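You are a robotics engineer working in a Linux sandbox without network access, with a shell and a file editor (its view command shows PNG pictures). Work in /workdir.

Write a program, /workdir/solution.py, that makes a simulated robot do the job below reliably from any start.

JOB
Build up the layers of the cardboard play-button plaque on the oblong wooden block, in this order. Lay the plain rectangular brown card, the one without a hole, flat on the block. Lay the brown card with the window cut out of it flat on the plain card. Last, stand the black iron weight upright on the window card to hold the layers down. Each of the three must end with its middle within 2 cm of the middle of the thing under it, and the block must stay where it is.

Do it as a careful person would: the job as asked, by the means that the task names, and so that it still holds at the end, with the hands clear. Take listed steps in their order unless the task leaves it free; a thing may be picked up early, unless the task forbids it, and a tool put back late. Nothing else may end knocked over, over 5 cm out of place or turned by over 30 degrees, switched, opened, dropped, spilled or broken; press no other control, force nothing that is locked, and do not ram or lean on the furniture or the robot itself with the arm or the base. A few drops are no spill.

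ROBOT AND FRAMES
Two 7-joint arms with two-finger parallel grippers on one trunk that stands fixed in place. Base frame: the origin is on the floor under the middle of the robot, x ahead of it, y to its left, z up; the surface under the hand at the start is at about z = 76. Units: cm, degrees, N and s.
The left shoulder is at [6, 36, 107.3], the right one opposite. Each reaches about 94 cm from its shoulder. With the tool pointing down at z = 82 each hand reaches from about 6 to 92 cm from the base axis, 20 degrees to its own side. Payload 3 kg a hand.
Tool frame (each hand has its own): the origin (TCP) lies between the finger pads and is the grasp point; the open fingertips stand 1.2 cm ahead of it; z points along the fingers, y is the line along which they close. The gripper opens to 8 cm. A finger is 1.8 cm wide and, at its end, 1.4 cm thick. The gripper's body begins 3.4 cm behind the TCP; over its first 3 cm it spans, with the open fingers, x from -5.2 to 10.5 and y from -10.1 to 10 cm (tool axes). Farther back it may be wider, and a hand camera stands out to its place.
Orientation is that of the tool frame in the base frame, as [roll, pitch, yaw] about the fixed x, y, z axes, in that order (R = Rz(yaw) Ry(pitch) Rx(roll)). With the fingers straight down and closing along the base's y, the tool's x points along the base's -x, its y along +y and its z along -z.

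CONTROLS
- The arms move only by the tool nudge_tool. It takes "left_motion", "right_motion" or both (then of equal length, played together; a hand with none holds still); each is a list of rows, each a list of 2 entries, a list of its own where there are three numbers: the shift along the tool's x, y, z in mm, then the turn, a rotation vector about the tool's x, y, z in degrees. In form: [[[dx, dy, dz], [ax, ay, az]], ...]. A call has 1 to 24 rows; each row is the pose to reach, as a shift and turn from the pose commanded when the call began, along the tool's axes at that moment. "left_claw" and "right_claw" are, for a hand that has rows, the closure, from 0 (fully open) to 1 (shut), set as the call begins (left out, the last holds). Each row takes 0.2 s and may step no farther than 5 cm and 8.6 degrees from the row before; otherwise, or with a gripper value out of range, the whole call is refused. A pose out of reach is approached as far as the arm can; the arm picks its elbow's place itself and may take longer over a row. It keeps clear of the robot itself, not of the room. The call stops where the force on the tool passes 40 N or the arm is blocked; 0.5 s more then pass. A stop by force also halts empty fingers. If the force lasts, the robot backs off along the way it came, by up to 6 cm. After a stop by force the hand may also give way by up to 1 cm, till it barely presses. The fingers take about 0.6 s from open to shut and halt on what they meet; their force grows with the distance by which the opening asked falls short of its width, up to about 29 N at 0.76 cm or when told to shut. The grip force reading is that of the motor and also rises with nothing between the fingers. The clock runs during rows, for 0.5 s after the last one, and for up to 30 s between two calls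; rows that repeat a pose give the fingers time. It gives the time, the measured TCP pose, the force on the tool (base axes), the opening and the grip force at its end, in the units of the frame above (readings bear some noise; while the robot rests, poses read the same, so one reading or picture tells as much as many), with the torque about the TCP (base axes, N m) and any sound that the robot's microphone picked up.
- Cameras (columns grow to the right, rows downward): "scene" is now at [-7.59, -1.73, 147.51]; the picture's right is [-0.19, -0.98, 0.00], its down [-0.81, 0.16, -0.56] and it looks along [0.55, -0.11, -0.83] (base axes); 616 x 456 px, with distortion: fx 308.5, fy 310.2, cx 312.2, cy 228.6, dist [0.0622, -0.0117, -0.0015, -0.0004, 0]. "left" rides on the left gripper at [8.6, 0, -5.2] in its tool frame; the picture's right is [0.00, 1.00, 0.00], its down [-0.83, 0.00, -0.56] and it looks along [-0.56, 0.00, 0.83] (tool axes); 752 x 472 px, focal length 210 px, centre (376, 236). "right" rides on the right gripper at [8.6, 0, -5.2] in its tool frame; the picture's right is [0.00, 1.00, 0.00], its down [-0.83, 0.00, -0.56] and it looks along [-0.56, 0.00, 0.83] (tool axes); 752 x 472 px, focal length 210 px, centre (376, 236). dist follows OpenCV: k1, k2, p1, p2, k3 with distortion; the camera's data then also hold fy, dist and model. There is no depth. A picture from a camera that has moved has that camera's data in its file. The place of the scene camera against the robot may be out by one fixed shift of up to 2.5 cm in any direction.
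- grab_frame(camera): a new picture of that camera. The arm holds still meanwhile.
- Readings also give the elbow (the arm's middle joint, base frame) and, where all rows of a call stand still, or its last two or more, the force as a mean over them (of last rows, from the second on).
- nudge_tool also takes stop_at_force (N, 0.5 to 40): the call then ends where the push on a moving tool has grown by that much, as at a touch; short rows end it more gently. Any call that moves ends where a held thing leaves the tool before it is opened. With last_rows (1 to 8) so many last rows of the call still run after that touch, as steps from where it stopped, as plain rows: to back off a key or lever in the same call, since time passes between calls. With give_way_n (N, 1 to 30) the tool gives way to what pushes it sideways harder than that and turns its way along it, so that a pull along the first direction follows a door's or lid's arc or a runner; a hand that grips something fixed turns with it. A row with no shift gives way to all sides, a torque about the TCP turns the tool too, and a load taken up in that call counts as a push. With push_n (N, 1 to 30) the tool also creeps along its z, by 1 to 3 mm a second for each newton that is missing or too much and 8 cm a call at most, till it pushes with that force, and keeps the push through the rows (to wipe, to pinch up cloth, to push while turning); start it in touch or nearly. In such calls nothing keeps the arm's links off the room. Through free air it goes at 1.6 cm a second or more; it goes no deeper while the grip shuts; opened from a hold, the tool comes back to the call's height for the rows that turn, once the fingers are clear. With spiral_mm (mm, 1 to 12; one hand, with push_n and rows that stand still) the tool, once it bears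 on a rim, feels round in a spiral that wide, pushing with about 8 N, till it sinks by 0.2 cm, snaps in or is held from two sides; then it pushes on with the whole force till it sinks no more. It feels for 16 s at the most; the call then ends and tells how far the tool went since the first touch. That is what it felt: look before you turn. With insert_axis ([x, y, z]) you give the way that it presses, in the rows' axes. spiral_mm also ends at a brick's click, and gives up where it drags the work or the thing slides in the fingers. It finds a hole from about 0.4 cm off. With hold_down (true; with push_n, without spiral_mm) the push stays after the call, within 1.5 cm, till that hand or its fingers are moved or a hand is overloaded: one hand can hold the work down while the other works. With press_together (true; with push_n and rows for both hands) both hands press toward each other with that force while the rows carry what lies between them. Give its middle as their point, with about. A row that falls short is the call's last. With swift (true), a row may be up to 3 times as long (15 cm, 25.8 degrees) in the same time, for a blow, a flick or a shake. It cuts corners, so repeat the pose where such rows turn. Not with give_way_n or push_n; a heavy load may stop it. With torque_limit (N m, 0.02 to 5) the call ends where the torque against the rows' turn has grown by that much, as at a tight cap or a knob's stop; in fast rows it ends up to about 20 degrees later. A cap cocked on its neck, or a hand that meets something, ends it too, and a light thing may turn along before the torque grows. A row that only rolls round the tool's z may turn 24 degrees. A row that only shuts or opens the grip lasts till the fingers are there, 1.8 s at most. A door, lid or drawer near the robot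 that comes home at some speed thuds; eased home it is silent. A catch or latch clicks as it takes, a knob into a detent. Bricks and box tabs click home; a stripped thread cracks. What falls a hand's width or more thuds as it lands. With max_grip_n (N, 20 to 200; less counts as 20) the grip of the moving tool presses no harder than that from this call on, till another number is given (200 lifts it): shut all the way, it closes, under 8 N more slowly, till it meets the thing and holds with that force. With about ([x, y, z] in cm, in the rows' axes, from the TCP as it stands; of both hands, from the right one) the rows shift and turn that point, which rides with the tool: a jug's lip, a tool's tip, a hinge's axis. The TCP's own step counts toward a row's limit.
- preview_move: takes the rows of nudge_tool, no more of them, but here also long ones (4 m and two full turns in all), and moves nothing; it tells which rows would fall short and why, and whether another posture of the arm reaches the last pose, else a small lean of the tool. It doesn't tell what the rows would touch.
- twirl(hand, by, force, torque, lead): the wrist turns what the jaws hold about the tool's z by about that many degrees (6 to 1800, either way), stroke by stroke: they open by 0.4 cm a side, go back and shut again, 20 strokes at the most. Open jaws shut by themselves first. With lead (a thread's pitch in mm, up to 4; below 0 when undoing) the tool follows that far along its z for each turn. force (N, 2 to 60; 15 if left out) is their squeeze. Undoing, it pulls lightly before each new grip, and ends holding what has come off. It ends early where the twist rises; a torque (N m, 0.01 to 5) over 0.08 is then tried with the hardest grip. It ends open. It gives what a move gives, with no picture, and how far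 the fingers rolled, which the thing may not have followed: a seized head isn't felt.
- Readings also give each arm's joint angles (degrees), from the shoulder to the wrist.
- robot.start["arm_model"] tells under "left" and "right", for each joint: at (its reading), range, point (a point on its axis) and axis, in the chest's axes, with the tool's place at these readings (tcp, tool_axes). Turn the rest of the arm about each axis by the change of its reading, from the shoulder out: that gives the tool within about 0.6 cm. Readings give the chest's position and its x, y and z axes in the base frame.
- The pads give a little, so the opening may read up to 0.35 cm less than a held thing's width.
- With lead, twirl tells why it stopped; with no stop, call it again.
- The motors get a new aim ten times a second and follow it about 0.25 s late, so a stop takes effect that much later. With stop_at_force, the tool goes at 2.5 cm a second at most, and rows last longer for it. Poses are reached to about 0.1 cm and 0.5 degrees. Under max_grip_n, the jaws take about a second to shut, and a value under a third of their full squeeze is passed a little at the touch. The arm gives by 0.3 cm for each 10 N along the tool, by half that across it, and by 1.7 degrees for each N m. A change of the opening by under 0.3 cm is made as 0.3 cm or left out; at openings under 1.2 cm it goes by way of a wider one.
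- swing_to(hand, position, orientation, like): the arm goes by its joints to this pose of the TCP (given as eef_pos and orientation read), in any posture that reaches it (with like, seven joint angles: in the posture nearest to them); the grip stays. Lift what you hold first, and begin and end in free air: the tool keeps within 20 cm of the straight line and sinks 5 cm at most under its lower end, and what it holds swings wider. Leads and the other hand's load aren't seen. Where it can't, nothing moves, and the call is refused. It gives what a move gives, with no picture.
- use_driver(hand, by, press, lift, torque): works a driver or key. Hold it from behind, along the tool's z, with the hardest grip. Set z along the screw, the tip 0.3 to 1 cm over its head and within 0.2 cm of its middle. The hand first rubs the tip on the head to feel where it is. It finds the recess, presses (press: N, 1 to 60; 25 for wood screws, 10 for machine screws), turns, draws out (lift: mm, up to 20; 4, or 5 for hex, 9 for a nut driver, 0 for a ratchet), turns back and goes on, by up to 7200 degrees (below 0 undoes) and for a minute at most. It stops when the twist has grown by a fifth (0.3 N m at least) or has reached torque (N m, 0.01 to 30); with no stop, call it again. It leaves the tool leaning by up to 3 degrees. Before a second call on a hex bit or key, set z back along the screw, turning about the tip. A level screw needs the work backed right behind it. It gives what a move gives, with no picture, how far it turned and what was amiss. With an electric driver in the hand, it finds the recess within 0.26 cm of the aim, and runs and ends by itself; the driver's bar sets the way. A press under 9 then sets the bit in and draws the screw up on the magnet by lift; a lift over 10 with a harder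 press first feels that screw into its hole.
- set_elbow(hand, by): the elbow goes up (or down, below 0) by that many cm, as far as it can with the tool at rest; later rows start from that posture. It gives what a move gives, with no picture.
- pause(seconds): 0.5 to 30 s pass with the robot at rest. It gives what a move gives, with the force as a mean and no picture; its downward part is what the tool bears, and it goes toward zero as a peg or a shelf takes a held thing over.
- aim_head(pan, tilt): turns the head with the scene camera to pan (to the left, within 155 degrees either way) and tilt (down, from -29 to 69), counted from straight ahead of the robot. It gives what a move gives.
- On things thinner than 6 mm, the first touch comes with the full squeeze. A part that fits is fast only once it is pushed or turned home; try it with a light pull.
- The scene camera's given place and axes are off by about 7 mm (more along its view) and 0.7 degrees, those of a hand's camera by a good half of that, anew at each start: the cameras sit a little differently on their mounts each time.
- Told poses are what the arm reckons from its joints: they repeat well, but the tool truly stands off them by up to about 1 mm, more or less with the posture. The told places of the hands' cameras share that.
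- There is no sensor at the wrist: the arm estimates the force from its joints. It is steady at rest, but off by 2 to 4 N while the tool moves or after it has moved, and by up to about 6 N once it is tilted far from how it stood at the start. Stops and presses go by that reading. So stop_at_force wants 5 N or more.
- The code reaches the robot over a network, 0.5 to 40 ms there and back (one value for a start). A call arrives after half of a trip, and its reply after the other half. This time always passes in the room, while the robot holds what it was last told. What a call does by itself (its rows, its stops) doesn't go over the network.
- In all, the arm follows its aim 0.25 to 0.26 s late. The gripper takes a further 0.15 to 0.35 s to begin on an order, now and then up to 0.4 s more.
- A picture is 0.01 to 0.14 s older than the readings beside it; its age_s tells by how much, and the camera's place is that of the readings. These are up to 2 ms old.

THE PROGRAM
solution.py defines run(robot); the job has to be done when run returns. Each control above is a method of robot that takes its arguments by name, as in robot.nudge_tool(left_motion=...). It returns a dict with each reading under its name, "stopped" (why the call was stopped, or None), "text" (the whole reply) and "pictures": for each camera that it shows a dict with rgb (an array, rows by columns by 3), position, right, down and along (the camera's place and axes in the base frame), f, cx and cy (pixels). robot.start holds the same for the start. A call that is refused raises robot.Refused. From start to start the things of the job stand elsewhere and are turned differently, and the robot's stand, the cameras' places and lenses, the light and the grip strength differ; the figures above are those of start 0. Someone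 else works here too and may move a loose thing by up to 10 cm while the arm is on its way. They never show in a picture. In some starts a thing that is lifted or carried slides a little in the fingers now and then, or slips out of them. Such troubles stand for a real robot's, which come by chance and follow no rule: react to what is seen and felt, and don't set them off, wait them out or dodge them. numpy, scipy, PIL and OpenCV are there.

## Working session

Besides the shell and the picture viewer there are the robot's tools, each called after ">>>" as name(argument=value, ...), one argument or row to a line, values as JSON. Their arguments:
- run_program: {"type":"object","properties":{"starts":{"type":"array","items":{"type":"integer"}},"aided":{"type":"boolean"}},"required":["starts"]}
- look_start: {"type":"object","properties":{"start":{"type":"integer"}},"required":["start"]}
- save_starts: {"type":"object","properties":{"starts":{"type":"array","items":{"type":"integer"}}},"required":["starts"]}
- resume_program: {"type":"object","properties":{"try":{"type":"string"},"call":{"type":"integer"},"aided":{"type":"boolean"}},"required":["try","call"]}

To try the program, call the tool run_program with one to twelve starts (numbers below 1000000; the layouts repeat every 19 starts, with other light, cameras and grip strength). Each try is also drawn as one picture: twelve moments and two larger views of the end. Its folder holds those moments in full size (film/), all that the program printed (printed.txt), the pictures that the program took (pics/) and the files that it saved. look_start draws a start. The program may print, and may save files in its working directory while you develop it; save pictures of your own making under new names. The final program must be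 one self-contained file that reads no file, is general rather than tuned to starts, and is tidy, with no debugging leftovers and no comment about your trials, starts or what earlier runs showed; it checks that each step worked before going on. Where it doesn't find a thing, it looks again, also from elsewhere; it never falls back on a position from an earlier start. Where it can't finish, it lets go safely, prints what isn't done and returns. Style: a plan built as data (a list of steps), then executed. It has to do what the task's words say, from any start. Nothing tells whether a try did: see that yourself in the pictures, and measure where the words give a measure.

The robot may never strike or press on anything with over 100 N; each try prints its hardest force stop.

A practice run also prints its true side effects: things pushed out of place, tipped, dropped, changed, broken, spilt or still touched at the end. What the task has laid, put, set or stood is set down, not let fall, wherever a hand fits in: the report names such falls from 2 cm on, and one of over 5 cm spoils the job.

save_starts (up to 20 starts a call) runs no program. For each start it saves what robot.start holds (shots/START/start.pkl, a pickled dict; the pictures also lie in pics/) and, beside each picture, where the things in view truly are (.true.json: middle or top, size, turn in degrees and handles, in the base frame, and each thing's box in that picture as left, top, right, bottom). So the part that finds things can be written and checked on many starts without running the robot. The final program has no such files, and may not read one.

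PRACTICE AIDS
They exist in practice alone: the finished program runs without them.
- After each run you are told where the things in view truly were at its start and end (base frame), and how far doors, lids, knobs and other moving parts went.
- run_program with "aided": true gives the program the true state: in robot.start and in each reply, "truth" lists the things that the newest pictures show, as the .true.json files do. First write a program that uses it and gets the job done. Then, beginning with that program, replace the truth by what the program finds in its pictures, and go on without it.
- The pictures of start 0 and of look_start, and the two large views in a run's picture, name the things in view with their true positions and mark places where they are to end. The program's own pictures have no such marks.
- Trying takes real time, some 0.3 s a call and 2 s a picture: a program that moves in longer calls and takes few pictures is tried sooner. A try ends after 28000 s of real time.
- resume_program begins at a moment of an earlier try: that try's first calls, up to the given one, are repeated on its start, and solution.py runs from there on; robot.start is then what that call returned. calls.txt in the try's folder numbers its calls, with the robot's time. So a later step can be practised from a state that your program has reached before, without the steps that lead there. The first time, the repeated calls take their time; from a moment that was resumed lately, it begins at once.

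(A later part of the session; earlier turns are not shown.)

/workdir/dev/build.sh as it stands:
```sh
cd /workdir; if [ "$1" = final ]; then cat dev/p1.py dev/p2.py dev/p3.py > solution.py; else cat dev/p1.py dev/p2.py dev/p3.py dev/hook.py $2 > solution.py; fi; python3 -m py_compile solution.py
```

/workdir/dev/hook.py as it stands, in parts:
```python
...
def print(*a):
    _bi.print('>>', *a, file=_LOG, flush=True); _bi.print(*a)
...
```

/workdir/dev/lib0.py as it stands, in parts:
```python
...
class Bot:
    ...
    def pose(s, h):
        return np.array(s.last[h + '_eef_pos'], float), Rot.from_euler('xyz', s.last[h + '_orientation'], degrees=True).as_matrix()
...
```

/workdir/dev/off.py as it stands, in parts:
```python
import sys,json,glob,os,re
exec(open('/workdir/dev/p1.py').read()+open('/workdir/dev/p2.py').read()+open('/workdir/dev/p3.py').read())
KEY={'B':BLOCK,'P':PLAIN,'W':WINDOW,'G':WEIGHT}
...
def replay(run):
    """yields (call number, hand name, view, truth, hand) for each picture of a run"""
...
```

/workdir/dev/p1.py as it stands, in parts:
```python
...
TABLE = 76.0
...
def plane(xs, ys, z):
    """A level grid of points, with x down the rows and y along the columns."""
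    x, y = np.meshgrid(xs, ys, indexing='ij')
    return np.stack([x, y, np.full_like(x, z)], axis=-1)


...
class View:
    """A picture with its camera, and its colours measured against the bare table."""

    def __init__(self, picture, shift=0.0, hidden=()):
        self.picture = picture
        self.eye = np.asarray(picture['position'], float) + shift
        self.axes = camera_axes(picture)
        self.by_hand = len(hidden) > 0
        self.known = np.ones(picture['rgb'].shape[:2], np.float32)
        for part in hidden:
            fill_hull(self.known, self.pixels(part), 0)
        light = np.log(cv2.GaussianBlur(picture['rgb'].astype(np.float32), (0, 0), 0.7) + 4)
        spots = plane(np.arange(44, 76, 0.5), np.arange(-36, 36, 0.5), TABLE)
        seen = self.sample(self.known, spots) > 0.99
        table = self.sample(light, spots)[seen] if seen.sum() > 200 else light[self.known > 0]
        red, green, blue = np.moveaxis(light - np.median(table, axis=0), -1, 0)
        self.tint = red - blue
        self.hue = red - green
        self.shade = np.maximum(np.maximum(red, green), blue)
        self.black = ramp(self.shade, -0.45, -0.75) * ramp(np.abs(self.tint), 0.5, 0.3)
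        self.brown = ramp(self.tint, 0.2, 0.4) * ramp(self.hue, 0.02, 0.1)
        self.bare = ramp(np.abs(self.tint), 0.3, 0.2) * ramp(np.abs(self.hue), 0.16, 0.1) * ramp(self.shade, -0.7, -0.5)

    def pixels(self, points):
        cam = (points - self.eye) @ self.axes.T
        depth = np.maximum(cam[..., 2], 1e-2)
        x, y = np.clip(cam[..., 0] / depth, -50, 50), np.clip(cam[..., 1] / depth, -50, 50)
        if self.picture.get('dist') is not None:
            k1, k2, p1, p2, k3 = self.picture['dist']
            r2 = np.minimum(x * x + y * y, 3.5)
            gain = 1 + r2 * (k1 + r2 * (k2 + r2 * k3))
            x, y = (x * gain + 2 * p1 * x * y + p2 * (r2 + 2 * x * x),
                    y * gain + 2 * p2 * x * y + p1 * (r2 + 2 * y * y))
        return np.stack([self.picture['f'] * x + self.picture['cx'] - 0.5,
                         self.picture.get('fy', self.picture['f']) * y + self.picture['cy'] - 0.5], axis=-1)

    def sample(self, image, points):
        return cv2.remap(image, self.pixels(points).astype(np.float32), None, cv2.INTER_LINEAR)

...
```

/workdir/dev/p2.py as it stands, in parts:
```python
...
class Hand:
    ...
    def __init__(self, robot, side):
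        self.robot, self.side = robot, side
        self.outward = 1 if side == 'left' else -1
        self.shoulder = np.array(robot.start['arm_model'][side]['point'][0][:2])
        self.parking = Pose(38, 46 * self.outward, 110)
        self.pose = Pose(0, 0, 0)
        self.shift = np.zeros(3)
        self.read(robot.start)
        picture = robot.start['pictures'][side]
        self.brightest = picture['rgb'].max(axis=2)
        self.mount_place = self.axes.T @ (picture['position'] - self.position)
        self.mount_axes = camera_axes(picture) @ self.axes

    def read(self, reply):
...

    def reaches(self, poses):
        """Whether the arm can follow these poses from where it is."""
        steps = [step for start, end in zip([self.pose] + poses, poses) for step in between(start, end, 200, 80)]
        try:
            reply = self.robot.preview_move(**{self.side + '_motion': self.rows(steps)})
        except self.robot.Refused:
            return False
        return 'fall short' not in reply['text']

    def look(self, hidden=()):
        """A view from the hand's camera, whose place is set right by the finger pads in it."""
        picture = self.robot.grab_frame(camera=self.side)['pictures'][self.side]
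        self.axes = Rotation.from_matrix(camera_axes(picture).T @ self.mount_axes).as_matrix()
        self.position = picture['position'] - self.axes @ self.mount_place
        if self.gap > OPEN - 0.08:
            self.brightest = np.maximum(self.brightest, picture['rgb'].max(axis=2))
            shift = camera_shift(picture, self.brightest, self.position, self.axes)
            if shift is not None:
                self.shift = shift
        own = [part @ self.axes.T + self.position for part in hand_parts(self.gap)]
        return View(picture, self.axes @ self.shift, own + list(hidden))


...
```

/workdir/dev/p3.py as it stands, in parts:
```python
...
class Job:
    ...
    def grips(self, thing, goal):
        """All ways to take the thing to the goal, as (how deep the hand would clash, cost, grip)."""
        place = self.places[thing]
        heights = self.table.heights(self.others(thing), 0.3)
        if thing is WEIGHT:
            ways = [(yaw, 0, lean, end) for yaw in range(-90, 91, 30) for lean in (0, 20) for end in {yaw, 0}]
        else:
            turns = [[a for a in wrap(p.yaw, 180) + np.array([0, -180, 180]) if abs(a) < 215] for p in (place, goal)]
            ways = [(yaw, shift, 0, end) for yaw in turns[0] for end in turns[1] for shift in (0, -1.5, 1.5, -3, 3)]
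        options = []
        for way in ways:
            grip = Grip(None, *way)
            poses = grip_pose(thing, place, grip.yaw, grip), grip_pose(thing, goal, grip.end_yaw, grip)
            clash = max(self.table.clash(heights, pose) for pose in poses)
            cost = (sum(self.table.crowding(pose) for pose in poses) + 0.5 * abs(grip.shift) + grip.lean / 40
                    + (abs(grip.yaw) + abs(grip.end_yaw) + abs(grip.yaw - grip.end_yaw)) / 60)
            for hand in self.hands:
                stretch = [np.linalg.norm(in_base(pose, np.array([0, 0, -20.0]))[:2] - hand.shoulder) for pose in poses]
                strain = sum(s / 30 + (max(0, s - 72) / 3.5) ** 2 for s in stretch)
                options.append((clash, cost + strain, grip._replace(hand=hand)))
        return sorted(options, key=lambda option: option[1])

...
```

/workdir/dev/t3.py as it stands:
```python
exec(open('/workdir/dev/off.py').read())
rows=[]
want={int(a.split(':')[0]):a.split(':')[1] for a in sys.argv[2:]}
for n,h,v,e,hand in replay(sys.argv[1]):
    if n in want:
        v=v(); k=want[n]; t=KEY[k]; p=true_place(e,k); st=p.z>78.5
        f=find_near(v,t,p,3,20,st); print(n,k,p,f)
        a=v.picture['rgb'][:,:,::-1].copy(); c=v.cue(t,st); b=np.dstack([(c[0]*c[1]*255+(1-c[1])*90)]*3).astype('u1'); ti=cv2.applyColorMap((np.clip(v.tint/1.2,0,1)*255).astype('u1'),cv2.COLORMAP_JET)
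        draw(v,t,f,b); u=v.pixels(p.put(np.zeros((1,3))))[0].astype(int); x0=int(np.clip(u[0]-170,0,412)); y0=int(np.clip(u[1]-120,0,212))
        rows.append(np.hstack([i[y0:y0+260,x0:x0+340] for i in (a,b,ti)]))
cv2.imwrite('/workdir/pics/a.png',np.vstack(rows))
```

```bash
cd /workdir && python3 - <<'E'
import re
p=open('dev/p1.py').read()
old=p[p.index("        spots = plane(np.arange(44, 76, 0.5)"):p.index("        self.tint = red - blue")]
new='''        self.table = self.table_colour(light, table)
        red, green, blue = np.moveaxis(light - self.table, -1, 0)
'''
p=p.replace(old,new).replace("def __init__(self, picture, shift=0.0, hidden=()):","def __init__(self, picture, shift=0.0, hidden=(), table=None):")
p=p.replace('''    def pixels(self, points):
''','''    def table_colour(self, light, earlier):
        """The table's colour: from its middle part at first, later from what is near the earlier colour."""
        if earlier is None:
            spots = plane(np.arange(44, 76, 0.5), np.arange(-36, 36, 0.5), TABLE)
            return np.median(self.sample(light, spots)[self.sample(self.known, spots) > 0.99], axis=0)
        middle = np.s_[100::4, 180:-180:4]
        change = light[middle][self.known[middle] > 0] - earlier
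        alike = (np.ptp(change, axis=1) < 0.2) & (np.abs(change[:, 1]) < 0.5)
        return earlier + np.median(change[alike], axis=0) if alike.sum() > 300 else earlier

    def pixels(self, points):
''',1)
open('dev/p1.py','w').write(p)
p=open('dev/p2.py').read()
p=p.replace("""        return View(picture, self.axes @ self.shift, own + list(hidden))
""","""        view = View(picture, self.axes @ self.shift, own + list(hidden), self.table_colour)
        if self.table_colour is None:
            self.table_colour = view.table
        return view
""").replace("""        self.shift = np.zeros(3)
""","""        self.wrist_range = robot.start['arm_model'][side]['range'][-1]
        self.shift = np.zeros(3)
        self.table_colour = None
""").replace('''    def reaches(self, poses):''','''    def turns_to(self, pose):
        """Whether the last joint can give the hand this yaw, with some turn to spare."""
        bearing = np.degrees(np.arctan2(pose.y - self.shoulder[1], pose.x - self.shoulder[0]))
        return self.wrist_range[0] + 20 < self.outward * (pose.yaw - bearing) < self.wrist_range[1] - 20

    def reaches(self, poses):''')
open('dev/p2.py','w').write(p)
p=open('dev/p3.py').read()
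p=p.replace("""                options.append((clash, cost + strain, grip._replace(hand=hand)))""","""                if all(hand.turns_to(pose) for pose in poses):
                    options.append((clash, cost + strain, grip._replace(hand=hand)))""")
open('dev/p3.py','w').write(p)
E
sh dev/build.sh; python3 dev/t3.py 008_start11 62:G 64:G 66:G
cat > dev/t4.py <<'E'
# replays all hand pictures of runs: scores and errors of the things within 25 cm of the hand
exec(open('/workdir/dev/off.py').read())
for run in sys.argv[1:]:
  out=[]
  for n,h,v,e,hand in replay(run):
    if h=='scene': continue
    v=v(); out.append('%d:%s'%(n,np.round(v.table-hand.table_colour,2).tolist()))
  print(run,' '.join(out[::2][:12]))
E
python3 dev/t4.py 008_start11 008_start16 008_start4
```

```text
62 G Place(x=46.8, y=-24.5, z=76.0, yaw=-137.0, score=0.0) Place(x=46.944261888359904, y=-24.444261888359904, z=76.0, yaw=0.0, score=0.9930940866470337)
64 G Place(x=46.8, y=-24.5, z=76.0, yaw=-137.0, score=0.0) Place(x=46.9125, y=-24.45625, z=76.0, yaw=0.0, score=0.9930527210235596)
66 G Place(x=46.8, y=-24.5, z=76.0, yaw=-137.0, score=0.0) Place(x=46.84375, y=-24.45625, z=76.0, yaw=0.0, score=0.9847161173820496)
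008_start11 3:[0.0, 0.0, 0.0] 9:[0.07999999821186066, 0.09000000357627869, 0.09000000357627869] 14:[0.07999999821186066, 0.07999999821186066, 0.09000000357627869] 18:[-0.03999999910593033, -0.029999999329447746, -0.03999999910593033] 29:[0.05000000074505806, 0.05999999865889549, 0.05999999865889549] 35:[0.07999999821186066, 0.10000000149011612, 0.10999999940395355] 40:[0.07000000029802322, 0.07999999821186066, 0.10000000149011612] 44:[0.07000000029802322, 0.07999999821186066, 0.10000000149011612] 53:[-0.0, 0.009999999776482582, 0.009999999776482582] 62:[0.14000000059604645, 0.1599999964237213, 0.17000000178813934] 66:[0.10999999940395355, 0.12999999523162842, 0.12999999523162842] 71:[0.05000000074505806, 0.05999999865889549, 0.07000000029802322]
008_start16 3:[0.0, 0.0, 0.0] 9:[-0.15000000596046448, -0.15000000596046448, -0.1599999964237213] 14:[0.019999999552965164, 0.019999999552965164, 0.009999999776482582] 21:[0.12999999523162842, 0.12999999523162842, 0.12999999523162842] 28:[0.07000000029802322, 0.07000000029802322, 0.07000000029802322] 32:[0.009999999776482582, 0.019999999552965164, 0.019999999552965164] 42:[-0.18000000715255737, -0.18000000715255737, -0.18000000715255737] 51:[0.019999999552965164, 0.019999999552965164, 0.03999999910593033] 55:[-0.019999999552965164, -0.009999999776482582, 0.0] 64:[-0.2199999988079071, -0.2199999988079071, -0.2199999988079071] 73:[0.07000000029802322, 0.07999999821186066, 0.07000000029802322] 77:[0.10999999940395355, 0.10999999940395355, 0.10000000149011612]
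008_start4 3:[0.0, 0.0, 0.0] 9:[0.09000000357627869, 0.07999999821186066, 0.07000000029802322] 14:[0.09000000357627869, 0.10000000149011612, 0.10999999940395355] 18:[0.11999999731779099, 0.12999999523162842, 0.14000000059604645] 28:[-0.15000000596046448, -0.1599999964237213, -0.17000000178813934] 35:[0.05000000074505806, 0.05000000074505806, 0.07000000029802322] 40:[0.019999999552965164, 0.019999999552965164, 0.029999999329447746] 44:[-0.05999999865889549, -0.05000000074505806, -0.03999999910593033] 53:[-0.05999999865889549, -0.05999999865889549, -0.05999999865889549] 62:[0.10000000149011612, 0.09000000357627869, 0.07999999821186066] 66:[0.05000000074505806, 0.03999999910593033, 0.029999999329447746] 77:[0.019999999552965164, 0.009999999776482582, -0.0]
```

>>> run_program(
  starts=[2,3,5,6,7,8,9,10,11,13,14,15],
  aided=true,
)

```text
start 2: the program ran to its end; ended at 93 s after 70 calls; force stops 0; side effects: none; picture: runs/009_start2/film.png
truly, at the start (base frame, cm): cardboard blank middle [54.0, -6.1, 76.1], turned -90.0 degrees; wooden plinth top [69.0, -5.0, 78.9], turned 0.0 degrees; window card middle [59.0, 20.0, 76.1], turned -90.0 degrees; top cardboard blank top [54.0, -6.1, 76.3], turned -90.0 degrees; iron weight middle [55.8, -24.1, 79.6], turned -104.0 degrees; press screw middle [80.0, -37.5, 100.0], turned to 0.0 degrees (shut 0.0, open 1800.0); wooden plinth middle [69.0, -5.0, 77.5], turned 0.0 degrees; press-out ring middle [73.8, 11.0, 77.5], turned -90.0 degrees; press yoke middle [81.5, -37.5, 87.0], slid to 0.0 (shut 0.0, open 6.0); press platen middle [81.5, -37.5, 84.4], slid to -0.0 (shut 0.0, open 1.4)
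truly, at the end (base frame, cm): cardboard blank middle [69.0, -5.0, 79.1], turned -90.0 degrees; wooden plinth top [69.0, -5.0, 78.9], turned 0.0 degrees; window card middle [68.9, -5.1, 79.4], turned -89.0 degrees; top cardboard blank top [69.0, -5.1, 79.2], turned -90.0 degrees; iron weight middle [69.1, -5.0, 83.1], turned -104.0 degrees; press screw middle [80.0, -37.5, 100.0], turned to 0.0 degrees (shut 0.0, open 1800.0)
truly, parts that move: press screw turns from 0 (shut) to 1800 (open) degrees: 0 at the start, 0 to 0 on the way, 0 at the end; press yoke slides from 0 (shut) to 60 (open) mm: 0 at the start, 0 to 0 on the way, 0 at the end; press platen slides from 0 (shut) to 14 (open) mm: -0 at the start, -0 to -0 on the way, -0 at the end; hot-melt stick slides from 0 (shut) to 64 (open) mm: 0 at the start, 0 to 0 on the way, 0 at the end; board clip turns from 0 (shut) to 28 (open) degrees: -0 at the start, -0 to -0 on the way, -0 at the end
step: lay the plain card on the block
step: lay the window card on the plain card
step: stand the weight on the window card
done: all three layers are in place

start 3: the program ran to its end; ended at 128 s after 101 calls; force stops 0; side effects: none; picture: runs/009_start3/film.png
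truly, at the start (base frame, cm): cardboard blank middle [40.0, -12.7, 76.1], turned -90.0 degrees; wooden plinth top [59.0, -5.0, 78.9], turned 0.0 degrees; window card middle [49.0, 20.0, 76.1], turned -90.0 degrees; top cardboard blank top [40.0, -12.7, 76.3], turned -90.0 degrees; iron weight middle [57.0, -29.3, 79.6], turned -98.0 degrees; press screw middle [70.0, -37.5, 100.0], turned to 0.0 degrees (shut 0.0, open 1800.0); press yoke middle [71.5, -37.5, 87.0], slid to 0.0 (shut 0.0, open 6.0); press platen middle [71.5, -37.5, 84.4], slid to -0.0 (shut 0.0, open 1.4); press-out ring middle [63.8, 11.0, 77.5], turned -90.0 degrees; wooden plinth middle [59.0, -5.0, 77.5], turned 0.0 degrees; board clip middle [71.5, 51.4, 77.6], turned to -0.0 degrees (shut 0.0, open 28.0); clipboard middle [81.0, 41.5, 76.8], turned 44.0 degrees; glue brush middle [85.1, -13.5, 84.8], turned 60.0 degrees; glue jar lid middle [82.5, -3.5, 81.7], turned -80.0 degrees; glue brush pot middle [83.5, -12.5, 80.2], turned -90.0 degrees
truly, at the end (base frame, cm): cardboard blank middle [59.0, -4.9, 79.1], turned -91.0 degrees; wooden plinth top [59.0, -5.0, 78.9], turned 0.0 degrees; window card middle [58.4, -4.7, 79.4], turned -90.0 degrees; top cardboard blank top [59.0, -4.9, 79.2], turned -91.0 degrees; iron weight middle [58.5, -4.9, 83.1], turned -98.0 degrees; press screw middle [70.0, -37.5, 100.0], turned to 0.0 degrees (shut 0.0, open 1800.0); press yoke middle [71.5, -37.5, 87.0], slid to 0.0 (shut 0.0, open 6.0); press platen middle [71.5, -37.5, 84.4], slid to -0.0 (shut 0.0, open 1.4)
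truly, parts that move: press screw turns from 0 (shut) to 1800 (open) degrees: 0 at the start, 0 to 0 on the way, 0 at the end; press yoke slides from 0 (shut) to 60 (open) mm: 0 at the start, 0 to 0 on the way, 0 at the end; press platen slides from 0 (shut) to 14 (open) mm: -0 at the start, -0 to -0 on the way, -0 at the end; board clip turns from 0 (shut) to 28 (open) degrees: -0 at the start, -0 to -0 on the way, -0 at the end; hot-melt stick slides from 0 (shut) to 64 (open) mm: 0 at the start, 0 to 0 on the way, 0 at the end; glue gun trigger turns from 0 (shut) to 16 (open) degrees: -0 at the start, -0 to -0 on the way, -0 at the end
step: lay the plain card on the block
the plain card has been moved
step: lay the plain card on the block
trouble: the plain card slipped out of the fingers
step: lay the plain card on the block
step: lay the window card on the plain card
step: stand the weight on the window card
done: all three layers are in place

start 5: the program ran to its end; ended at 258 s after 226 calls; force stops 0; side effects: none; picture: runs/009_start5/film.png
truly, at the start (base frame, cm): cardboard blank middle [49.4, 1.4, 76.1], turned -90.0 degrees; wooden plinth top [69.0, -5.0, 78.9], turned 0.0 degrees; window card middle [59.0, 20.0, 76.1], turned -90.0 degrees; top cardboard blank top [49.4, 1.4, 76.3], turned -90.0 degrees; iron weight middle [54.4, -16.5, 79.6], turned 143.0 degrees; press screw middle [80.0, -37.5, 100.0], turned to 0.0 degrees (shut 0.0, open 1800.0); press yoke middle [81.5, -37.5, 87.0], slid to 0.0 (shut 0.0, open 6.0); press platen middle [81.5, -37.5, 84.4], slid to -0.0 (shut 0.0, open 1.4); wooden plinth middle [69.0, -5.0, 77.5], turned 0.0 degrees; glue brush middle [95.1, -13.5, 84.8], turned 60.0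 degrees; glue brush pot middle [93.5, -12.5, 80.2], turned -90.0 degrees; press-out ring middle [73.8, 11.0, 77.5], turned -90.0 degrees; glue jar lid middle [92.5, -3.5, 81.7], turned -80.0 degrees; glue jar middle [92.5, -3.5, 79.0], turned -80.0 degrees; board clip middle [81.5, 51.4, 77.6], turned to -0.0 degrees (shut 0.0, open 28.0); hot-melt stick middle [105.1, -20.2, 85.1], slid to 0.0 (shut 0.0, open 6.4)
truly, at the end (base frame, cm): cardboard blank middle [69.0, -5.0, 79.1], turned -90.0 degrees; wooden plinth top [69.0, -5.0, 78.9], turned 0.0 degrees; window card middle [69.2, -4.9, 79.4], turned -90.0 degrees; top cardboard blank top [69.0, -5.0, 79.2], turned -90.0 degrees; iron weight middle [69.2, -5.1, 83.1], turned 143.0 degrees; press screw middle [80.0, -37.5, 100.0], turned to 0.0 degrees (shut 0.0, open 1800.0)
truly, parts that move: press screw turns from 0 (shut) to 1800 (open) degrees: 0 at the start, 0 to 0 on the way, 0 at the end; press yoke slides from 0 (shut) to 60 (open) mm: 0 at the start, 0 to 0 on the way, 0 at the end; press platen slides from 0 (shut) to 14 (open) mm: -0 at the start, -0 to -0 on the way, -0 at the end; board clip turns from 0 (shut) to 28 (open) degrees: -0 at the start, -0 to -0 on the way, -0 at the end; hot-melt stick slides from 0 (shut) to 64 (open) mm: 0 at the start, 0 to 0 on the way, 0 at the end
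step: lay the plain card on the block
step: lay the window card on the plain card
the window card has been moved
step: lay the window card on the plain card
step: stand the weight on the window card
trouble: nothing is there to set the iron weight on
step: stand the weight on the window card
trouble: the iron weight is not where it was seen
step: stand the weight on the window card
trouble: the iron weight is not where it was seen
step: stand the weight on the window card
trouble: the iron weight is not where it was seen
step: stand the weight on the window card
trouble: the iron weight is not where it was seen
step: stand the weight on the window card
trouble: the iron weight is not where it was seen
step: stand the weight on the window card
trouble: the iron weight is not where it was seen
step: stand the weight on the window card
trouble: the iron weight is not where it was seen
step: stand the weight on the window card
trouble: the iron weight is not where it was seen
step: stand the weight on the window card
trouble: the iron weight is not where it was seen
step: stand the weight on the window card
trouble: the iron weight is not where it was seen
step: stand the weight on the window card
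trouble: the iron weight is not where it was seen
step: stand the weight on the window card
trouble: the iron weight is not where it was seen
not done: stand the weight on the window card

start 6: the program ran to its end; ended at 105 s after 83 calls; force stops 0; side effects: none; picture: runs/009_start6/film.png
truly, at the start (base frame, cm): cardboard blank middle [36.2, 14.8, 76.1], turned -90.0 degrees; wooden plinth top [59.0, -5.0, 78.9], turned 0.0 degrees; window card middle [49.0, 20.0, 76.1], turned -90.0 degrees; top cardboard blank top [36.2, 14.8, 76.3], turned -90.0 degrees; iron weight middle [41.3, -14.1, 79.6], turned 87.0 degrees; press screw middle [70.0, -37.5, 100.0], turned to 0.0 degrees (shut 0.0, open 1800.0); press-out ring middle [63.8, 11.0, 77.5], turned -90.0 degrees; wooden plinth middle [59.0, -5.0, 77.5], turned 0.0 degrees; board clip middle [71.5, 51.4, 77.6], turned to -0.0 degrees (shut 0.0, open 28.0); press yoke middle [71.5, -37.5, 87.0], slid to 0.0 (shut 0.0, open 6.0); clipboard middle [81.0, 41.5, 76.8], turned 44.0 degrees; press platen middle [71.5, -37.5, 84.4], slid to -0.0 (shut 0.0, open 1.4); glue brush middle [85.1, -13.5, 84.8], turned 60.0 degrees; glue jar lid middle [82.5, -3.5, 81.7], turned -80.0 degrees; glue brush pot middle [83.5, -12.5, 80.2], turned -90.0 degrees
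truly, at the end (base frame, cm): cardboard blank middle [59.1, -4.9, 79.1], turned -90.0 degrees; wooden plinth top [59.0, -5.0, 78.9], turned 0.0 degrees; window card middle [59.2, -5.0, 79.4], turned -89.0 degrees; top cardboard blank top [59.1, -5.0, 79.2], turned -90.0 degrees; iron weight middle [59.2, -5.0, 83.1], turned 87.0 degrees; press screw middle [70.0, -37.5, 100.0], turned to 0.0 degrees (shut 0.0, open 1800.0); press yoke middle [71.5, -37.5, 87.0], slid to 0.0 (shut 0.0, open 6.0); press platen middle [71.5, -37.5, 84.4], slid to -0.0 (shut 0.0, open 1.4)
truly, parts that move: press screw turns from 0 (shut) to 1800 (open) degrees: 0 at the start, 0 to 0 on the way, 0 at the end; board clip turns from 0 (shut) to 28 (open) degrees: -0 at the start, -0 to -0 on the way, -0 at the end; press yoke slides from 0 (shut) to 60 (open) mm: 0 at the start, 0 to 0 on the way, 0 at the end; press platen slides from 0 (shut) to 14 (open) mm: -0 at the start, -0 to -0 on the way, -0 at the end; hot-melt stick slides from 0 (shut) to 64 (open) mm: 0 at the start, 0 to 0 on the way, 0 at the end
step: lay the plain card on the block
the plain card has been moved
step: lay the plain card on the block
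step: lay the window card on the plain card
step: stand the weight on the window card
done: all three layers are in place

start 7: the program ran to its end; ended at 83 s after 68 calls; force stops 0; side effects: window card doesn't lie flat; picture: runs/009_start7/film.png
truly, at the start (base frame, cm): cardboard blank middle [46.5, -15.9, 76.1], turned -90.0 degrees; wooden plinth top [64.0, -10.0, 78.9], turned 0.0 degrees; window card middle [54.0, 15.0, 76.1], turned -90.0 degrees; top cardboard blank top [46.5, -15.9, 76.3], turned -90.0 degrees; iron weight middle [52.5, -33.7, 79.6], turned -38.0 degrees; press-out ring middle [68.8, 6.0, 77.5], turned -90.0 degrees; press screw middle [75.0, -42.5, 100.0], turned to 0.0 degrees (shut 0.0, open 1800.0); wooden plinth middle [64.0, -10.0, 77.5], turned 0.0 degrees; press yoke middle [76.5, -42.5, 87.0], slid to 0.0 (shut 0.0, open 6.0); press platen middle [76.5, -42.5, 84.4], slid to -0.0 (shut 0.0, open 1.4); glue jar lid middle [87.5, -8.5, 81.7], turned -80.0 degrees; glue jar middle [87.5, -8.5, 79.0], turned -80.0 degrees; glue brush middle [90.1, -18.5, 84.8], turned 60.0 degrees; glue brush pot middle [88.5, -17.5, 80.2], turned -90.0 degrees; clipboard middle [86.0, 36.5, 76.8], turned 44.0 degrees; board clip middle [76.5, 46.4, 77.6], turned to -0.0 degrees (shut 0.0, open 28.0)
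truly, at the end (base frame, cm): cardboard blank middle [66.8, -3.6, 77.9], turned -101.0 degrees; wooden plinth top [64.0, -9.8, 78.9], turned -1.0 degrees; window card middle [66.1, -3.1, 78.0], turned -103.0 degrees; top cardboard blank top [66.8, -3.6, 78.1], turned -101.0 degrees; iron weight middle [63.7, -9.8, 82.6], turned -40.0 degrees; press screw middle [75.0, -42.5, 100.0], turned to 0.0 degrees (shut 0.0, open 1800.0)
truly, parts that move: press screw turns from 0 (shut) to 1800 (open) degrees: 0 at the start, 0 to 0 on the way, 0 at the end; press yoke slides from 0 (shut) to 60 (open) mm: 0 at the start, 0 to 0 on the way, 0 at the end; press platen slides from 0 (shut) to 14 (open) mm: -0 at the start, -0 to -0 on the way, -0 at the end; board clip turns from 0 (shut) to 28 (open) degrees: -0 at the start, -0 to -0 on the way, -0 at the end; glue gun switch slides from 0 (shut) to 7 (open) mm: 0 at the start, 0 to 0 on the way, 0 at the end; hot-melt stick slides from 0 (shut) to 64 (open) mm: 0 at the start, 0 to 0 on the way, 0 at the end
step: lay the plain card on the block
step: lay the window card on the plain card
step: stand the weight on the window card
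done: all three layers are in place

start 8: the program ran to its end; ended at 102 s after 83 calls; force stops 0; side effects: none; picture: runs/009_start8/film.png
truly, at the start (base frame, cm): cardboard blank middle [41.3, -16.9, 76.1], turned -90.0 degrees; wooden plinth top [59.0, -10.0, 78.9], turned 0.0 degrees; window card middle [49.0, 15.0, 76.1], turned -90.0 degrees; top cardboard blank top [41.3, -16.9, 76.3], turned -90.0 degrees; iron weight middle [37.8, -29.1, 79.6], turned 4.0 degrees; press screw middle [70.0, -42.5, 100.0], turned to 0.0 degrees (shut 0.0, open 1800.0); press-out ring middle [63.8, 6.0, 77.5], turned -90.0 degrees; wooden plinth middle [59.0, -10.0, 77.5], turned 0.0 degrees; press yoke middle [71.5, -42.5, 87.0], slid to 0.0 (shut 0.0, open 6.0); press platen middle [71.5, -42.5, 84.4], slid to -0.0 (shut 0.0, open 1.4); clipboard middle [81.0, 36.5, 76.8], turned 44.0 degrees; glue jar lid middle [82.5, -8.5, 81.7], turned -80.0 degrees; board clip middle [71.5, 46.4, 77.6], turned to -0.0 degrees (shut 0.0, open 28.0); glue jar middle [82.5, -8.5, 79.0], turned -80.0 degrees; glue brush middle [85.1, -18.5, 84.8], turned 60.0 degrees
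truly, at the end (base frame, cm): cardboard blank middle [59.1, -10.0, 79.1], turned -90.0 degrees; wooden plinth top [59.0, -10.0, 78.9], turned 0.0 degrees; window card middle [59.2, -9.9, 79.4], turned -90.0 degrees; top cardboard blank top [59.1, -10.0, 79.2], turned -90.0 degrees; iron weight middle [59.0, -10.1, 83.1], turned 5.0 degrees; press screw middle [70.0, -42.5, 100.0], turned to 0.0 degrees (shut 0.0, open 1800.0); press yoke middle [71.5, -42.5, 87.0], slid to 0.0 (shut 0.0, open 6.0); press platen middle [71.5, -42.5, 84.4], slid to -0.0 (shut 0.0, open 1.4)
truly, parts that move: press screw turns from 0 (shut) to 1800 (open) degrees: 0 at the start, 0 to 0 on the way, 0 at the end; press yoke slides from 0 (shut) to 60 (open) mm: 0 at the start, 0 to 0 on the way, 0 at the end; press platen slides from 0 (shut) to 14 (open) mm: -0 at the start, -0 to -0 on the way, -0 at the end; board clip turns from 0 (shut) to 28 (open) degrees: -0 at the start, -0 to -0 on the way, -0 at the end; glue gun trigger turns from 0 (shut) to 16 (open) degrees: -0 at the start, -0 to -0 on the way, -0 at the end
step: lay the plain card on the block
setting the iron weight aside
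the iron weight has been moved
step: lay the plain card on the block
step: lay the window card on the plain card
step: stand the weight on the window card
done: all three layers are in place

start 9: the program ran to its end; ended at 89 s after 77 calls; force stops 0; side effects: none; picture: runs/009_start9/film.png
truly, at the start (base frame, cm): cardboard blank middle [44.4, -4.7, 76.1], turned -90.0 degrees; wooden plinth top [59.0, -15.0, 78.9], turned 0.0 degrees; window card middle [49.0, 10.0, 76.1], turned -90.0 degrees; top cardboard blank top [44.4, -4.7, 76.3], turned -90.0 degrees; iron weight middle [45.2, -29.7, 79.6], turned 141.0 degrees; wooden plinth middle [59.0, -15.0, 77.5], turned 0.0 degrees; press screw middle [70.0, -47.5, 100.0], turned to 0.0 degrees (shut 0.0, open 1800.0); press-out ring middle [63.8, 1.0, 77.5], turned -90.0 degrees; press yoke middle [71.5, -47.5, 87.0], slid to 0.0 (shut 0.0, open 6.0); press platen middle [71.5, -47.5, 84.4], slid to -0.0 (shut 0.0, open 1.4); board clip middle [71.5, 41.4, 77.6], turned to -0.0 degrees (shut 0.0, open 28.0); glue brush middle [85.1, -23.5, 84.8], turned 60.0 degrees; glue jar lid middle [82.5, -13.5, 81.7], turned -80.0 degrees; clipboard middle [81.0, 31.5, 76.8], turned 44.0 degrees; glue brush pot middle [83.5, -22.5, 80.2], turned -90.0 degrees; glue jar middle [82.5, -13.5, 79.0], turned -80.0 degrees
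truly, at the end (base frame, cm): cardboard blank middle [59.7, -14.9, 79.1], turned -90.0 degrees; wooden plinth top [59.0, -15.0, 78.9], turned 0.0 degrees; window card middle [59.7, -14.9, 79.4], turned -90.0 degrees; top cardboard blank top [59.7, -14.9, 79.2], turned -90.0 degrees; iron weight middle [59.8, -14.9, 83.1], turned 141.0 degrees; press screw middle [70.0, -47.5, 100.0], turned to 0.0 degrees (shut 0.0, open 1800.0); press yoke middle [71.5, -47.5, 87.0], slid to 0.0 (shut 0.0, open 6.0); press platen middle [71.5, -47.5, 84.4], slid to -0.0 (shut 0.0, open 1.4)
truly, parts that move: press screw turns from 0 (shut) to 1800 (open) degrees: 0 at the start, 0 to 0 on the way, 0 at the end; press yoke slides from 0 (shut) to 60 (open) mm: 0 at the start, 0 to 0 on the way, 0 at the end; press platen slides from 0 (shut) to 14 (open) mm: -0 at the start, -0 to -0 on the way, -0 at the end; board clip turns from 0 (shut) to 28 (open) degrees: -0 at the start, -0 to -0 on the way, -0 at the end; glue gun trigger turns from 0 (shut) to 16 (open) degrees: -0 at the start, -0 to -0 on the way, -0 at the end
step: lay the plain card on the block
the plain card has been moved
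step: lay the plain card on the block
step: lay the window card on the plain card
step: stand the weight on the window card
done: all three layers are in place

start 10: the program ran to its end; ended at 92 s after 77 calls; force stops 0; side effects: none; picture: runs/009_start10/film.png
truly, at the start (base frame, cm): cardboard blank middle [42.1, 6.3, 76.1], turned -90.0 degrees; wooden plinth top [64.0, -15.0, 78.9], turned 0.0 degrees; window card middle [54.0, 10.0, 76.1], turned -90.0 degrees; top cardboard blank top [42.1, 6.3, 76.3], turned -90.0 degrees; iron weight middle [51.2, -35.5, 79.6], turned -134.0 degrees; press screw middle [75.0, -47.5, 100.0], turned to 0.0 degrees (shut 0.0, open 1800.0); press yoke middle [76.5, -47.5, 87.0], slid to 0.0 (shut 0.0, open 6.0); board clip middle [76.5, 41.4, 77.6], turned to -0.0 degrees (shut 0.0, open 28.0); wooden plinth middle [64.0, -15.0, 77.5], turned 0.0 degrees; press platen middle [76.5, -47.5, 84.4], slid to -0.0 (shut 0.0, open 1.4); press-out ring middle [68.8, 1.0, 77.5], turned -90.0 degrees; clipboard middle [86.0, 31.5, 76.8], turned 44.0 degrees; glue brush middle [90.1, -23.4, 84.8], turned 60.0 degrees; glue brush pot middle [88.5, -22.5, 80.2], turned -90.0 degrees; glue jar lid middle [87.5, -13.5, 81.7], turned -80.0 degrees; glue jar middle [87.5, -13.5, 79.0], turned -80.0 degrees
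truly, at the end (base frame, cm): cardboard blank middle [64.3, -14.9, 79.1], turned -90.0 degrees; wooden plinth top [64.0, -15.0, 78.9], turned 0.0 degrees; window card middle [64.4, -14.9, 79.4], turned -90.0 degrees; top cardboard blank top [64.3, -14.9, 79.2], turned -90.0 degrees; iron weight middle [64.5, -14.9, 83.1], turned -133.0 degrees; press screw middle [75.0, -47.5, 100.0], turned to 0.0 degrees (shut 0.0, open 1800.0); press yoke middle [76.5, -47.5, 87.0], slid to 0.0 (shut 0.0, open 6.0)
truly, parts that move: press screw turns from 0 (shut) to 1800 (open) degrees: 0 at the start, 0 to 0 on the way, 0 at the end; press yoke slides from 0 (shut) to 60 (open) mm: 0 at the start, 0 to 0 on the way, 0 at the end; board clip turns from 0 (shut) to 28 (open) degrees: -0 at the start, -0 to -0 on the way, -0 at the end; press platen slides from 0 (shut) to 14 (open) mm: -0 at the start, -0 to -0 on the way, -0 at the end; hot-melt stick slides from 0 (shut) to 64 (open) mm: 0 at the start, 0 to 0 on the way, 0 at the end
step: lay the plain card on the block
step: lay the window card on the plain card
step: stand the weight on the window card
the iron weight has been moved
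step: stand the weight on the window card
done: all three layers are in place

start 11: the program ran to its end; ended at 97 s after 71 calls; force stops 0; side effects: none; picture: runs/009_start11/film.png
truly, at the start (base frame, cm): cardboard blank middle [32.8, 24.2, 76.1], turned -90.0 degrees; wooden plinth top [54.0, 0.0, 78.9], turned 0.0 degrees; window card middle [44.0, 25.0, 76.1], turned -90.0 degrees; top cardboard blank top [32.8, 24.2, 76.3], turned -90.0 degrees; iron weight middle [46.8, -24.5, 79.6], turned -137.0 degrees; wooden plinth middle [54.0, 0.0, 77.5], turned 0.0 degrees; press screw middle [65.0, -32.5, 100.0], turned to 0.0 degrees (shut 0.0, open 1800.0); press-out ring middle [58.8, 16.0, 77.5], turned -90.0 degrees; press yoke middle [66.5, -32.5, 87.0], slid to 0.0 (shut 0.0, open 6.0); press platen middle [66.5, -32.5, 84.4], slid to -0.0 (shut 0.0, open 1.4); glue brush middle [80.1, -8.5, 84.8], turned 60.0 degrees; glue jar lid middle [77.5, 1.5, 81.7], turned -80.0 degrees; glue brush pot middle [78.5, -7.5, 80.2], turned -90.0 degrees; glue jar middle [77.5, 1.5, 79.0], turned -80.0 degrees; board clip middle [66.5, 56.4, 77.6], turned to -0.0 degrees (shut 0.0, open 28.0); clipboard middle [76.0, 46.5, 76.8], turned 44.0 degrees
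truly, at the end (base frame, cm): cardboard blank middle [54.0, -0.1, 79.1], turned -90.0 degrees; wooden plinth top [54.0, 0.0, 78.9], turned 0.0 degrees; window card middle [54.0, -0.1, 79.4], turned -89.0 degrees; top cardboard blank top [54.0, -0.1, 79.2], turned -90.0 degrees; iron weight middle [54.0, 0.0, 83.1], turned -136.0 degrees; press screw middle [65.0, -32.5, 100.0], turned to 0.0 degrees (shut 0.0, open 1800.0); press yoke middle [66.5, -32.5, 87.0], slid to 0.0 (shut 0.0, open 6.0); press platen middle [66.5, -32.5, 84.4], slid to -0.0 (shut 0.0, open 1.4); board clip middle [66.5, 56.4, 77.6], turned to -0.0 degrees (shut 0.0, open 28.0)
truly, parts that move: press screw turns from 0 (shut) to 1800 (open) degrees: 0 at the start, 0 to 0 on the way, 0 at the end; press yoke slides from 0 (shut) to 60 (open) mm: 0 at the start, 0 to 0 on the way, 0 at the end; press platen slides from 0 (shut) to 14 (open) mm: -0 at the start, -0 to -0 on the way, -0 at the end; board clip turns from 0 (shut) to 28 (open) degrees: -0 at the start, -0 to -0 on the way, -0 at the end; glue gun trigger turns from 0 (shut) to 16 (open) degrees: -0 at the start, -0 to -0 on the way, -0 at the end; hot-melt stick slides from 0 (shut) to 64 (open) mm: 0 at the start, 0 to 0 on the way, 0 at the end
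step: lay the plain card on the block
step: lay the window card on the plain card
step: stand the weight on the window card
done: all three layers are in place

start 13: the program ran to its end; ended at 404 s after 313 calls; force stops 0; side effects: none; picture: runs/009_start13/film.png
truly, at the start (base frame, cm): cardboard blank middle [42.9, 0.9, 76.1], turned -90.0 degrees; wooden plinth top [64.0, -10.0, 78.9], turned 0.0 degrees; window card middle [54.0, 15.0, 76.1], turned -90.0 degrees; top cardboard blank top [42.9, 0.9, 76.3], turned -90.0 degrees; iron weight middle [39.9, -11.9, 79.6], turned 115.0 degrees; wooden plinth middle [64.0, -10.0, 77.5], turned 0.0 degrees; press screw middle [75.0, -42.5, 100.0], turned to 0.0 degrees (shut 0.0, open 1800.0); glue brush middle [90.1, -18.5, 84.8], turned 60.0 degrees; press yoke middle [76.5, -42.5, 87.0], slid to 0.0 (shut 0.0, open 6.0); glue jar lid middle [87.5, -8.5, 81.7], turned -80.0 degrees; press-out ring middle [68.8, 6.0, 77.5], turned -90.0 degrees; press platen middle [76.5, -42.5, 84.4], slid to -0.0 (shut 0.0, open 1.4); glue brush pot middle [88.5, -17.5, 80.2], turned -90.0 degrees; glue jar middle [87.5, -8.5, 79.0], turned -80.0 degrees; hot-melt stick middle [100.1, -25.2, 85.1], slid to 0.0 (shut 0.0, open 6.4); hot glue gun middle [100.0, -20.0, 80.6], turned 90.0 degrees
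truly, at the end (base frame, cm): cardboard blank middle [65.0, -10.0, 79.1], turned -91.0 degrees; wooden plinth top [64.0, -10.0, 78.9], turned 0.0 degrees; window card middle [54.0, 15.0, 76.1], turned -90.0 degrees; top cardboard blank top [65.0, -10.1, 79.3], turned -91.0 degrees; iron weight middle [42.0, -16.1, 79.6], turned 115.0 degrees; press screw middle [75.0, -42.5, 100.0], turned to 0.0 degrees (shut 0.0, open 1800.0); press yoke middle [76.5, -42.5, 87.0], slid to 0.0 (shut 0.0, open 6.0)
truly, parts that move: press screw turns from 0 (shut) to 1800 (open) degrees: 0 at the start, 0 to 0 on the way, 0 at the end; press yoke slides from 0 (shut) to 60 (open) mm: 0 at the start, 0 to 0 on the way, 0 at the end; press platen slides from 0 (shut) to 14 (open) mm: -0 at the start, -0 to -0 on the way, -0 at the end; hot-melt stick slides from 0 (shut) to 64 (open) mm: 0 at the start, 0 to 0 on the way, 0 at the end
step: lay the plain card on the block
setting the iron weight aside
step: lay the plain card on the block
trouble: the plain card slipped out of the fingers
trouble: the block is not where it was seen
trouble: the block is not where it was seen
trouble: the block is not where it was seen
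trouble: the block is not where it was seen
trouble: the block is not where it was seen
trouble: the block is not where it was seen
trouble: the block is not where it was seen
trouble: the block is not where it was seen
trouble: the block is not where it was seen
trouble: the block is not where it was seen
trouble: the block is not where it was seen
trouble: the block is not where it was seen
trouble: the block is not where it was seen
trouble: the block is not where it was seen
not done: lay the plain card on the block; lay the window card on the plain card; stand the weight on the window card

start 14: the program ran to its end; ended at 126 s after 98 calls; force stops 0; side effects: none; picture: runs/009_start14/film.png
truly, at the start (base frame, cm): cardboard blank middle [51.5, 11.9, 76.1], turned -90.0 degrees; wooden plinth top [69.0, -5.0, 78.9], turned 0.0 degrees; window card middle [59.0, 20.0, 76.1], turned -90.0 degrees; top cardboard blank top [51.5, 11.9, 76.3], turned -90.0 degrees; iron weight middle [59.6, -25.9, 79.6], turned 118.0 degrees; wooden plinth middle [69.0, -5.0, 77.5], turned 0.0 degrees; press screw middle [80.0, -37.5, 100.0], turned to 0.0 degrees (shut 0.0, open 1800.0); press yoke middle [81.5, -37.5, 87.0], slid to 0.0 (shut 0.0, open 6.0); press platen middle [81.5, -37.5, 84.4], slid to -0.0 (shut 0.0, open 1.4); press-out ring middle [73.8, 11.0, 77.5], turned -90.0 degrees; glue brush middle [95.1, -13.5, 84.8], turned 60.0 degrees; glue brush pot middle [93.5, -12.5, 80.2], turned -90.0 degrees; glue jar lid middle [92.5, -3.5, 81.7], turned -80.0 degrees; glue jar middle [92.5, -3.5, 79.0], turned -80.0 degrees; board clip middle [81.5, 51.4, 77.6], turned to -0.0 degrees (shut 0.0, open 28.0)
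truly, at the end (base frame, cm): cardboard blank middle [69.2, -4.9, 79.1], turned -90.0 degrees; wooden plinth top [69.0, -5.0, 78.9], turned 0.0 degrees; window card middle [68.6, -5.0, 79.4], turned -89.0 degrees; top cardboard blank top [69.2, -5.0, 79.2], turned -90.0 degrees; iron weight middle [68.9, -5.0, 83.1], turned 123.0 degrees; press screw middle [80.0, -37.5, 100.0], turned to 0.0 degrees (shut 0.0, open 1800.0)
truly, parts that move: press screw turns from 0 (shut) to 1800 (open) degrees: 0 at the start, 0 to 0 on the way, 0 at the end; press yoke slides from 0 (shut) to 60 (open) mm: 0 at the start, 0 to 0 on the way, 0 at the end; press platen slides from 0 (shut) to 14 (open) mm: -0 at the start, -0 to -0 on the way, -0 at the end; board clip turns from 0 (shut) to 28 (open) degrees: -0 at the start, -0 to -0 on the way, -0 at the end; hot-melt stick slides from 0 (shut) to 64 (open) mm: 0 at the start, 0 to 0 on the way, 0 at the end; glue gun trigger turns from 0 (shut) to 16 (open) degrees: -0 at the start, -0 to -0 on the way, -0 at the end
step: lay the plain card on the block
step: lay the window card on the plain card
the window card has been moved
step: lay the window card on the plain card
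step: stand the weight on the window card
trouble: the iron weight slipped out of the fingers
step: stand the weight on the window card
done: all three layers are in place

start 15: the program ran to its end; ended at 97 s after 77 calls; force stops 0; side effects: none; picture: runs/009_start15/film.png
truly, at the start (base frame, cm): cardboard blank middle [37.9, -7.5, 76.1], turned -90.0 degrees; wooden plinth top [54.0, -5.0, 78.9], turned 0.0 degrees; window card middle [44.0, 20.0, 76.1], turned -90.0 degrees; top cardboard blank top [37.9, -7.5, 76.3], turned -90.0 degrees; iron weight middle [52.0, -27.2, 79.6], turned 139.0 degrees; press screw middle [65.0, -37.5, 100.0], turned to 0.0 degrees (shut 0.0, open 1800.0); press-out ring middle [58.8, 11.0, 77.5], turned -90.0 degrees; press yoke middle [66.5, -37.5, 87.0], slid to 0.0 (shut 0.0, open 6.0); press platen middle [66.5, -37.5, 84.4], slid to -0.0 (shut 0.0, open 1.4); board clip middle [66.5, 51.4, 77.6], turned to -0.0 degrees (shut 0.0, open 28.0); clipboard middle [76.0, 41.5, 76.8], turned 44.0 degrees; wooden plinth middle [54.0, -5.0, 77.5], turned 0.0 degrees; glue brush middle [80.1, -13.5, 84.8], turned 60.0 degrees; glue brush pot middle [78.5, -12.5, 80.2], turned -90.0 degrees; glue jar lid middle [77.5, -3.5, 81.7], turned -80.0 degrees; glue jar middle [77.5, -3.5, 79.0], turned -80.0 degrees
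truly, at the end (base frame, cm): cardboard blank middle [54.1, -5.0, 79.1], turned -90.0 degrees; wooden plinth top [54.0, -5.0, 78.9], turned 0.0 degrees; window card middle [54.2, -5.1, 79.4], turned -90.0 degrees; top cardboard blank top [54.1, -5.1, 79.2], turned -90.0 degrees; iron weight middle [54.3, -4.9, 83.1], turned 138.0 degrees; press screw middle [65.0, -37.5, 100.0], turned to 0.0 degrees (shut 0.0, open 1800.0); press yoke middle [66.5, -37.5, 87.0], slid to 0.0 (shut 0.0, open 6.0); press platen middle [66.5, -37.5, 84.4], slid to -0.0 (shut 0.0, open 1.4); board clip middle [66.5, 51.4, 77.6], turned to -0.0 degrees (shut 0.0, open 28.0)
truly, parts that move: press screw turns from 0 (shut) to 1800 (open) degrees: 0 at the start, 0 to 0 on the way, 0 at the end; press yoke slides from 0 (shut) to 60 (open) mm: 0 at the start, 0 to 0 on the way, 0 at the end; press platen slides from 0 (shut) to 14 (open) mm: -0 at the start, -0 to -0 on the way, -0 at the end; board clip turns from 0 (shut) to 28 (open) degrees: -0 at the start, -0 to -0 on the way, -0 at the end; hot-melt stick slides from 0 (shut) to 64 (open) mm: 0 at the start, 0 to 0 on the way, 0 at the end; glue gun trigger turns from 0 (shut) to 16 (open) degrees: -0 at the start, -0 to -0 on the way, -0 at the end
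step: lay the plain card on the block
the plain card has been moved
step: lay the plain card on the block
step: lay the window card on the plain card
step: stand the weight on the window card
done: all three layers are in place
```

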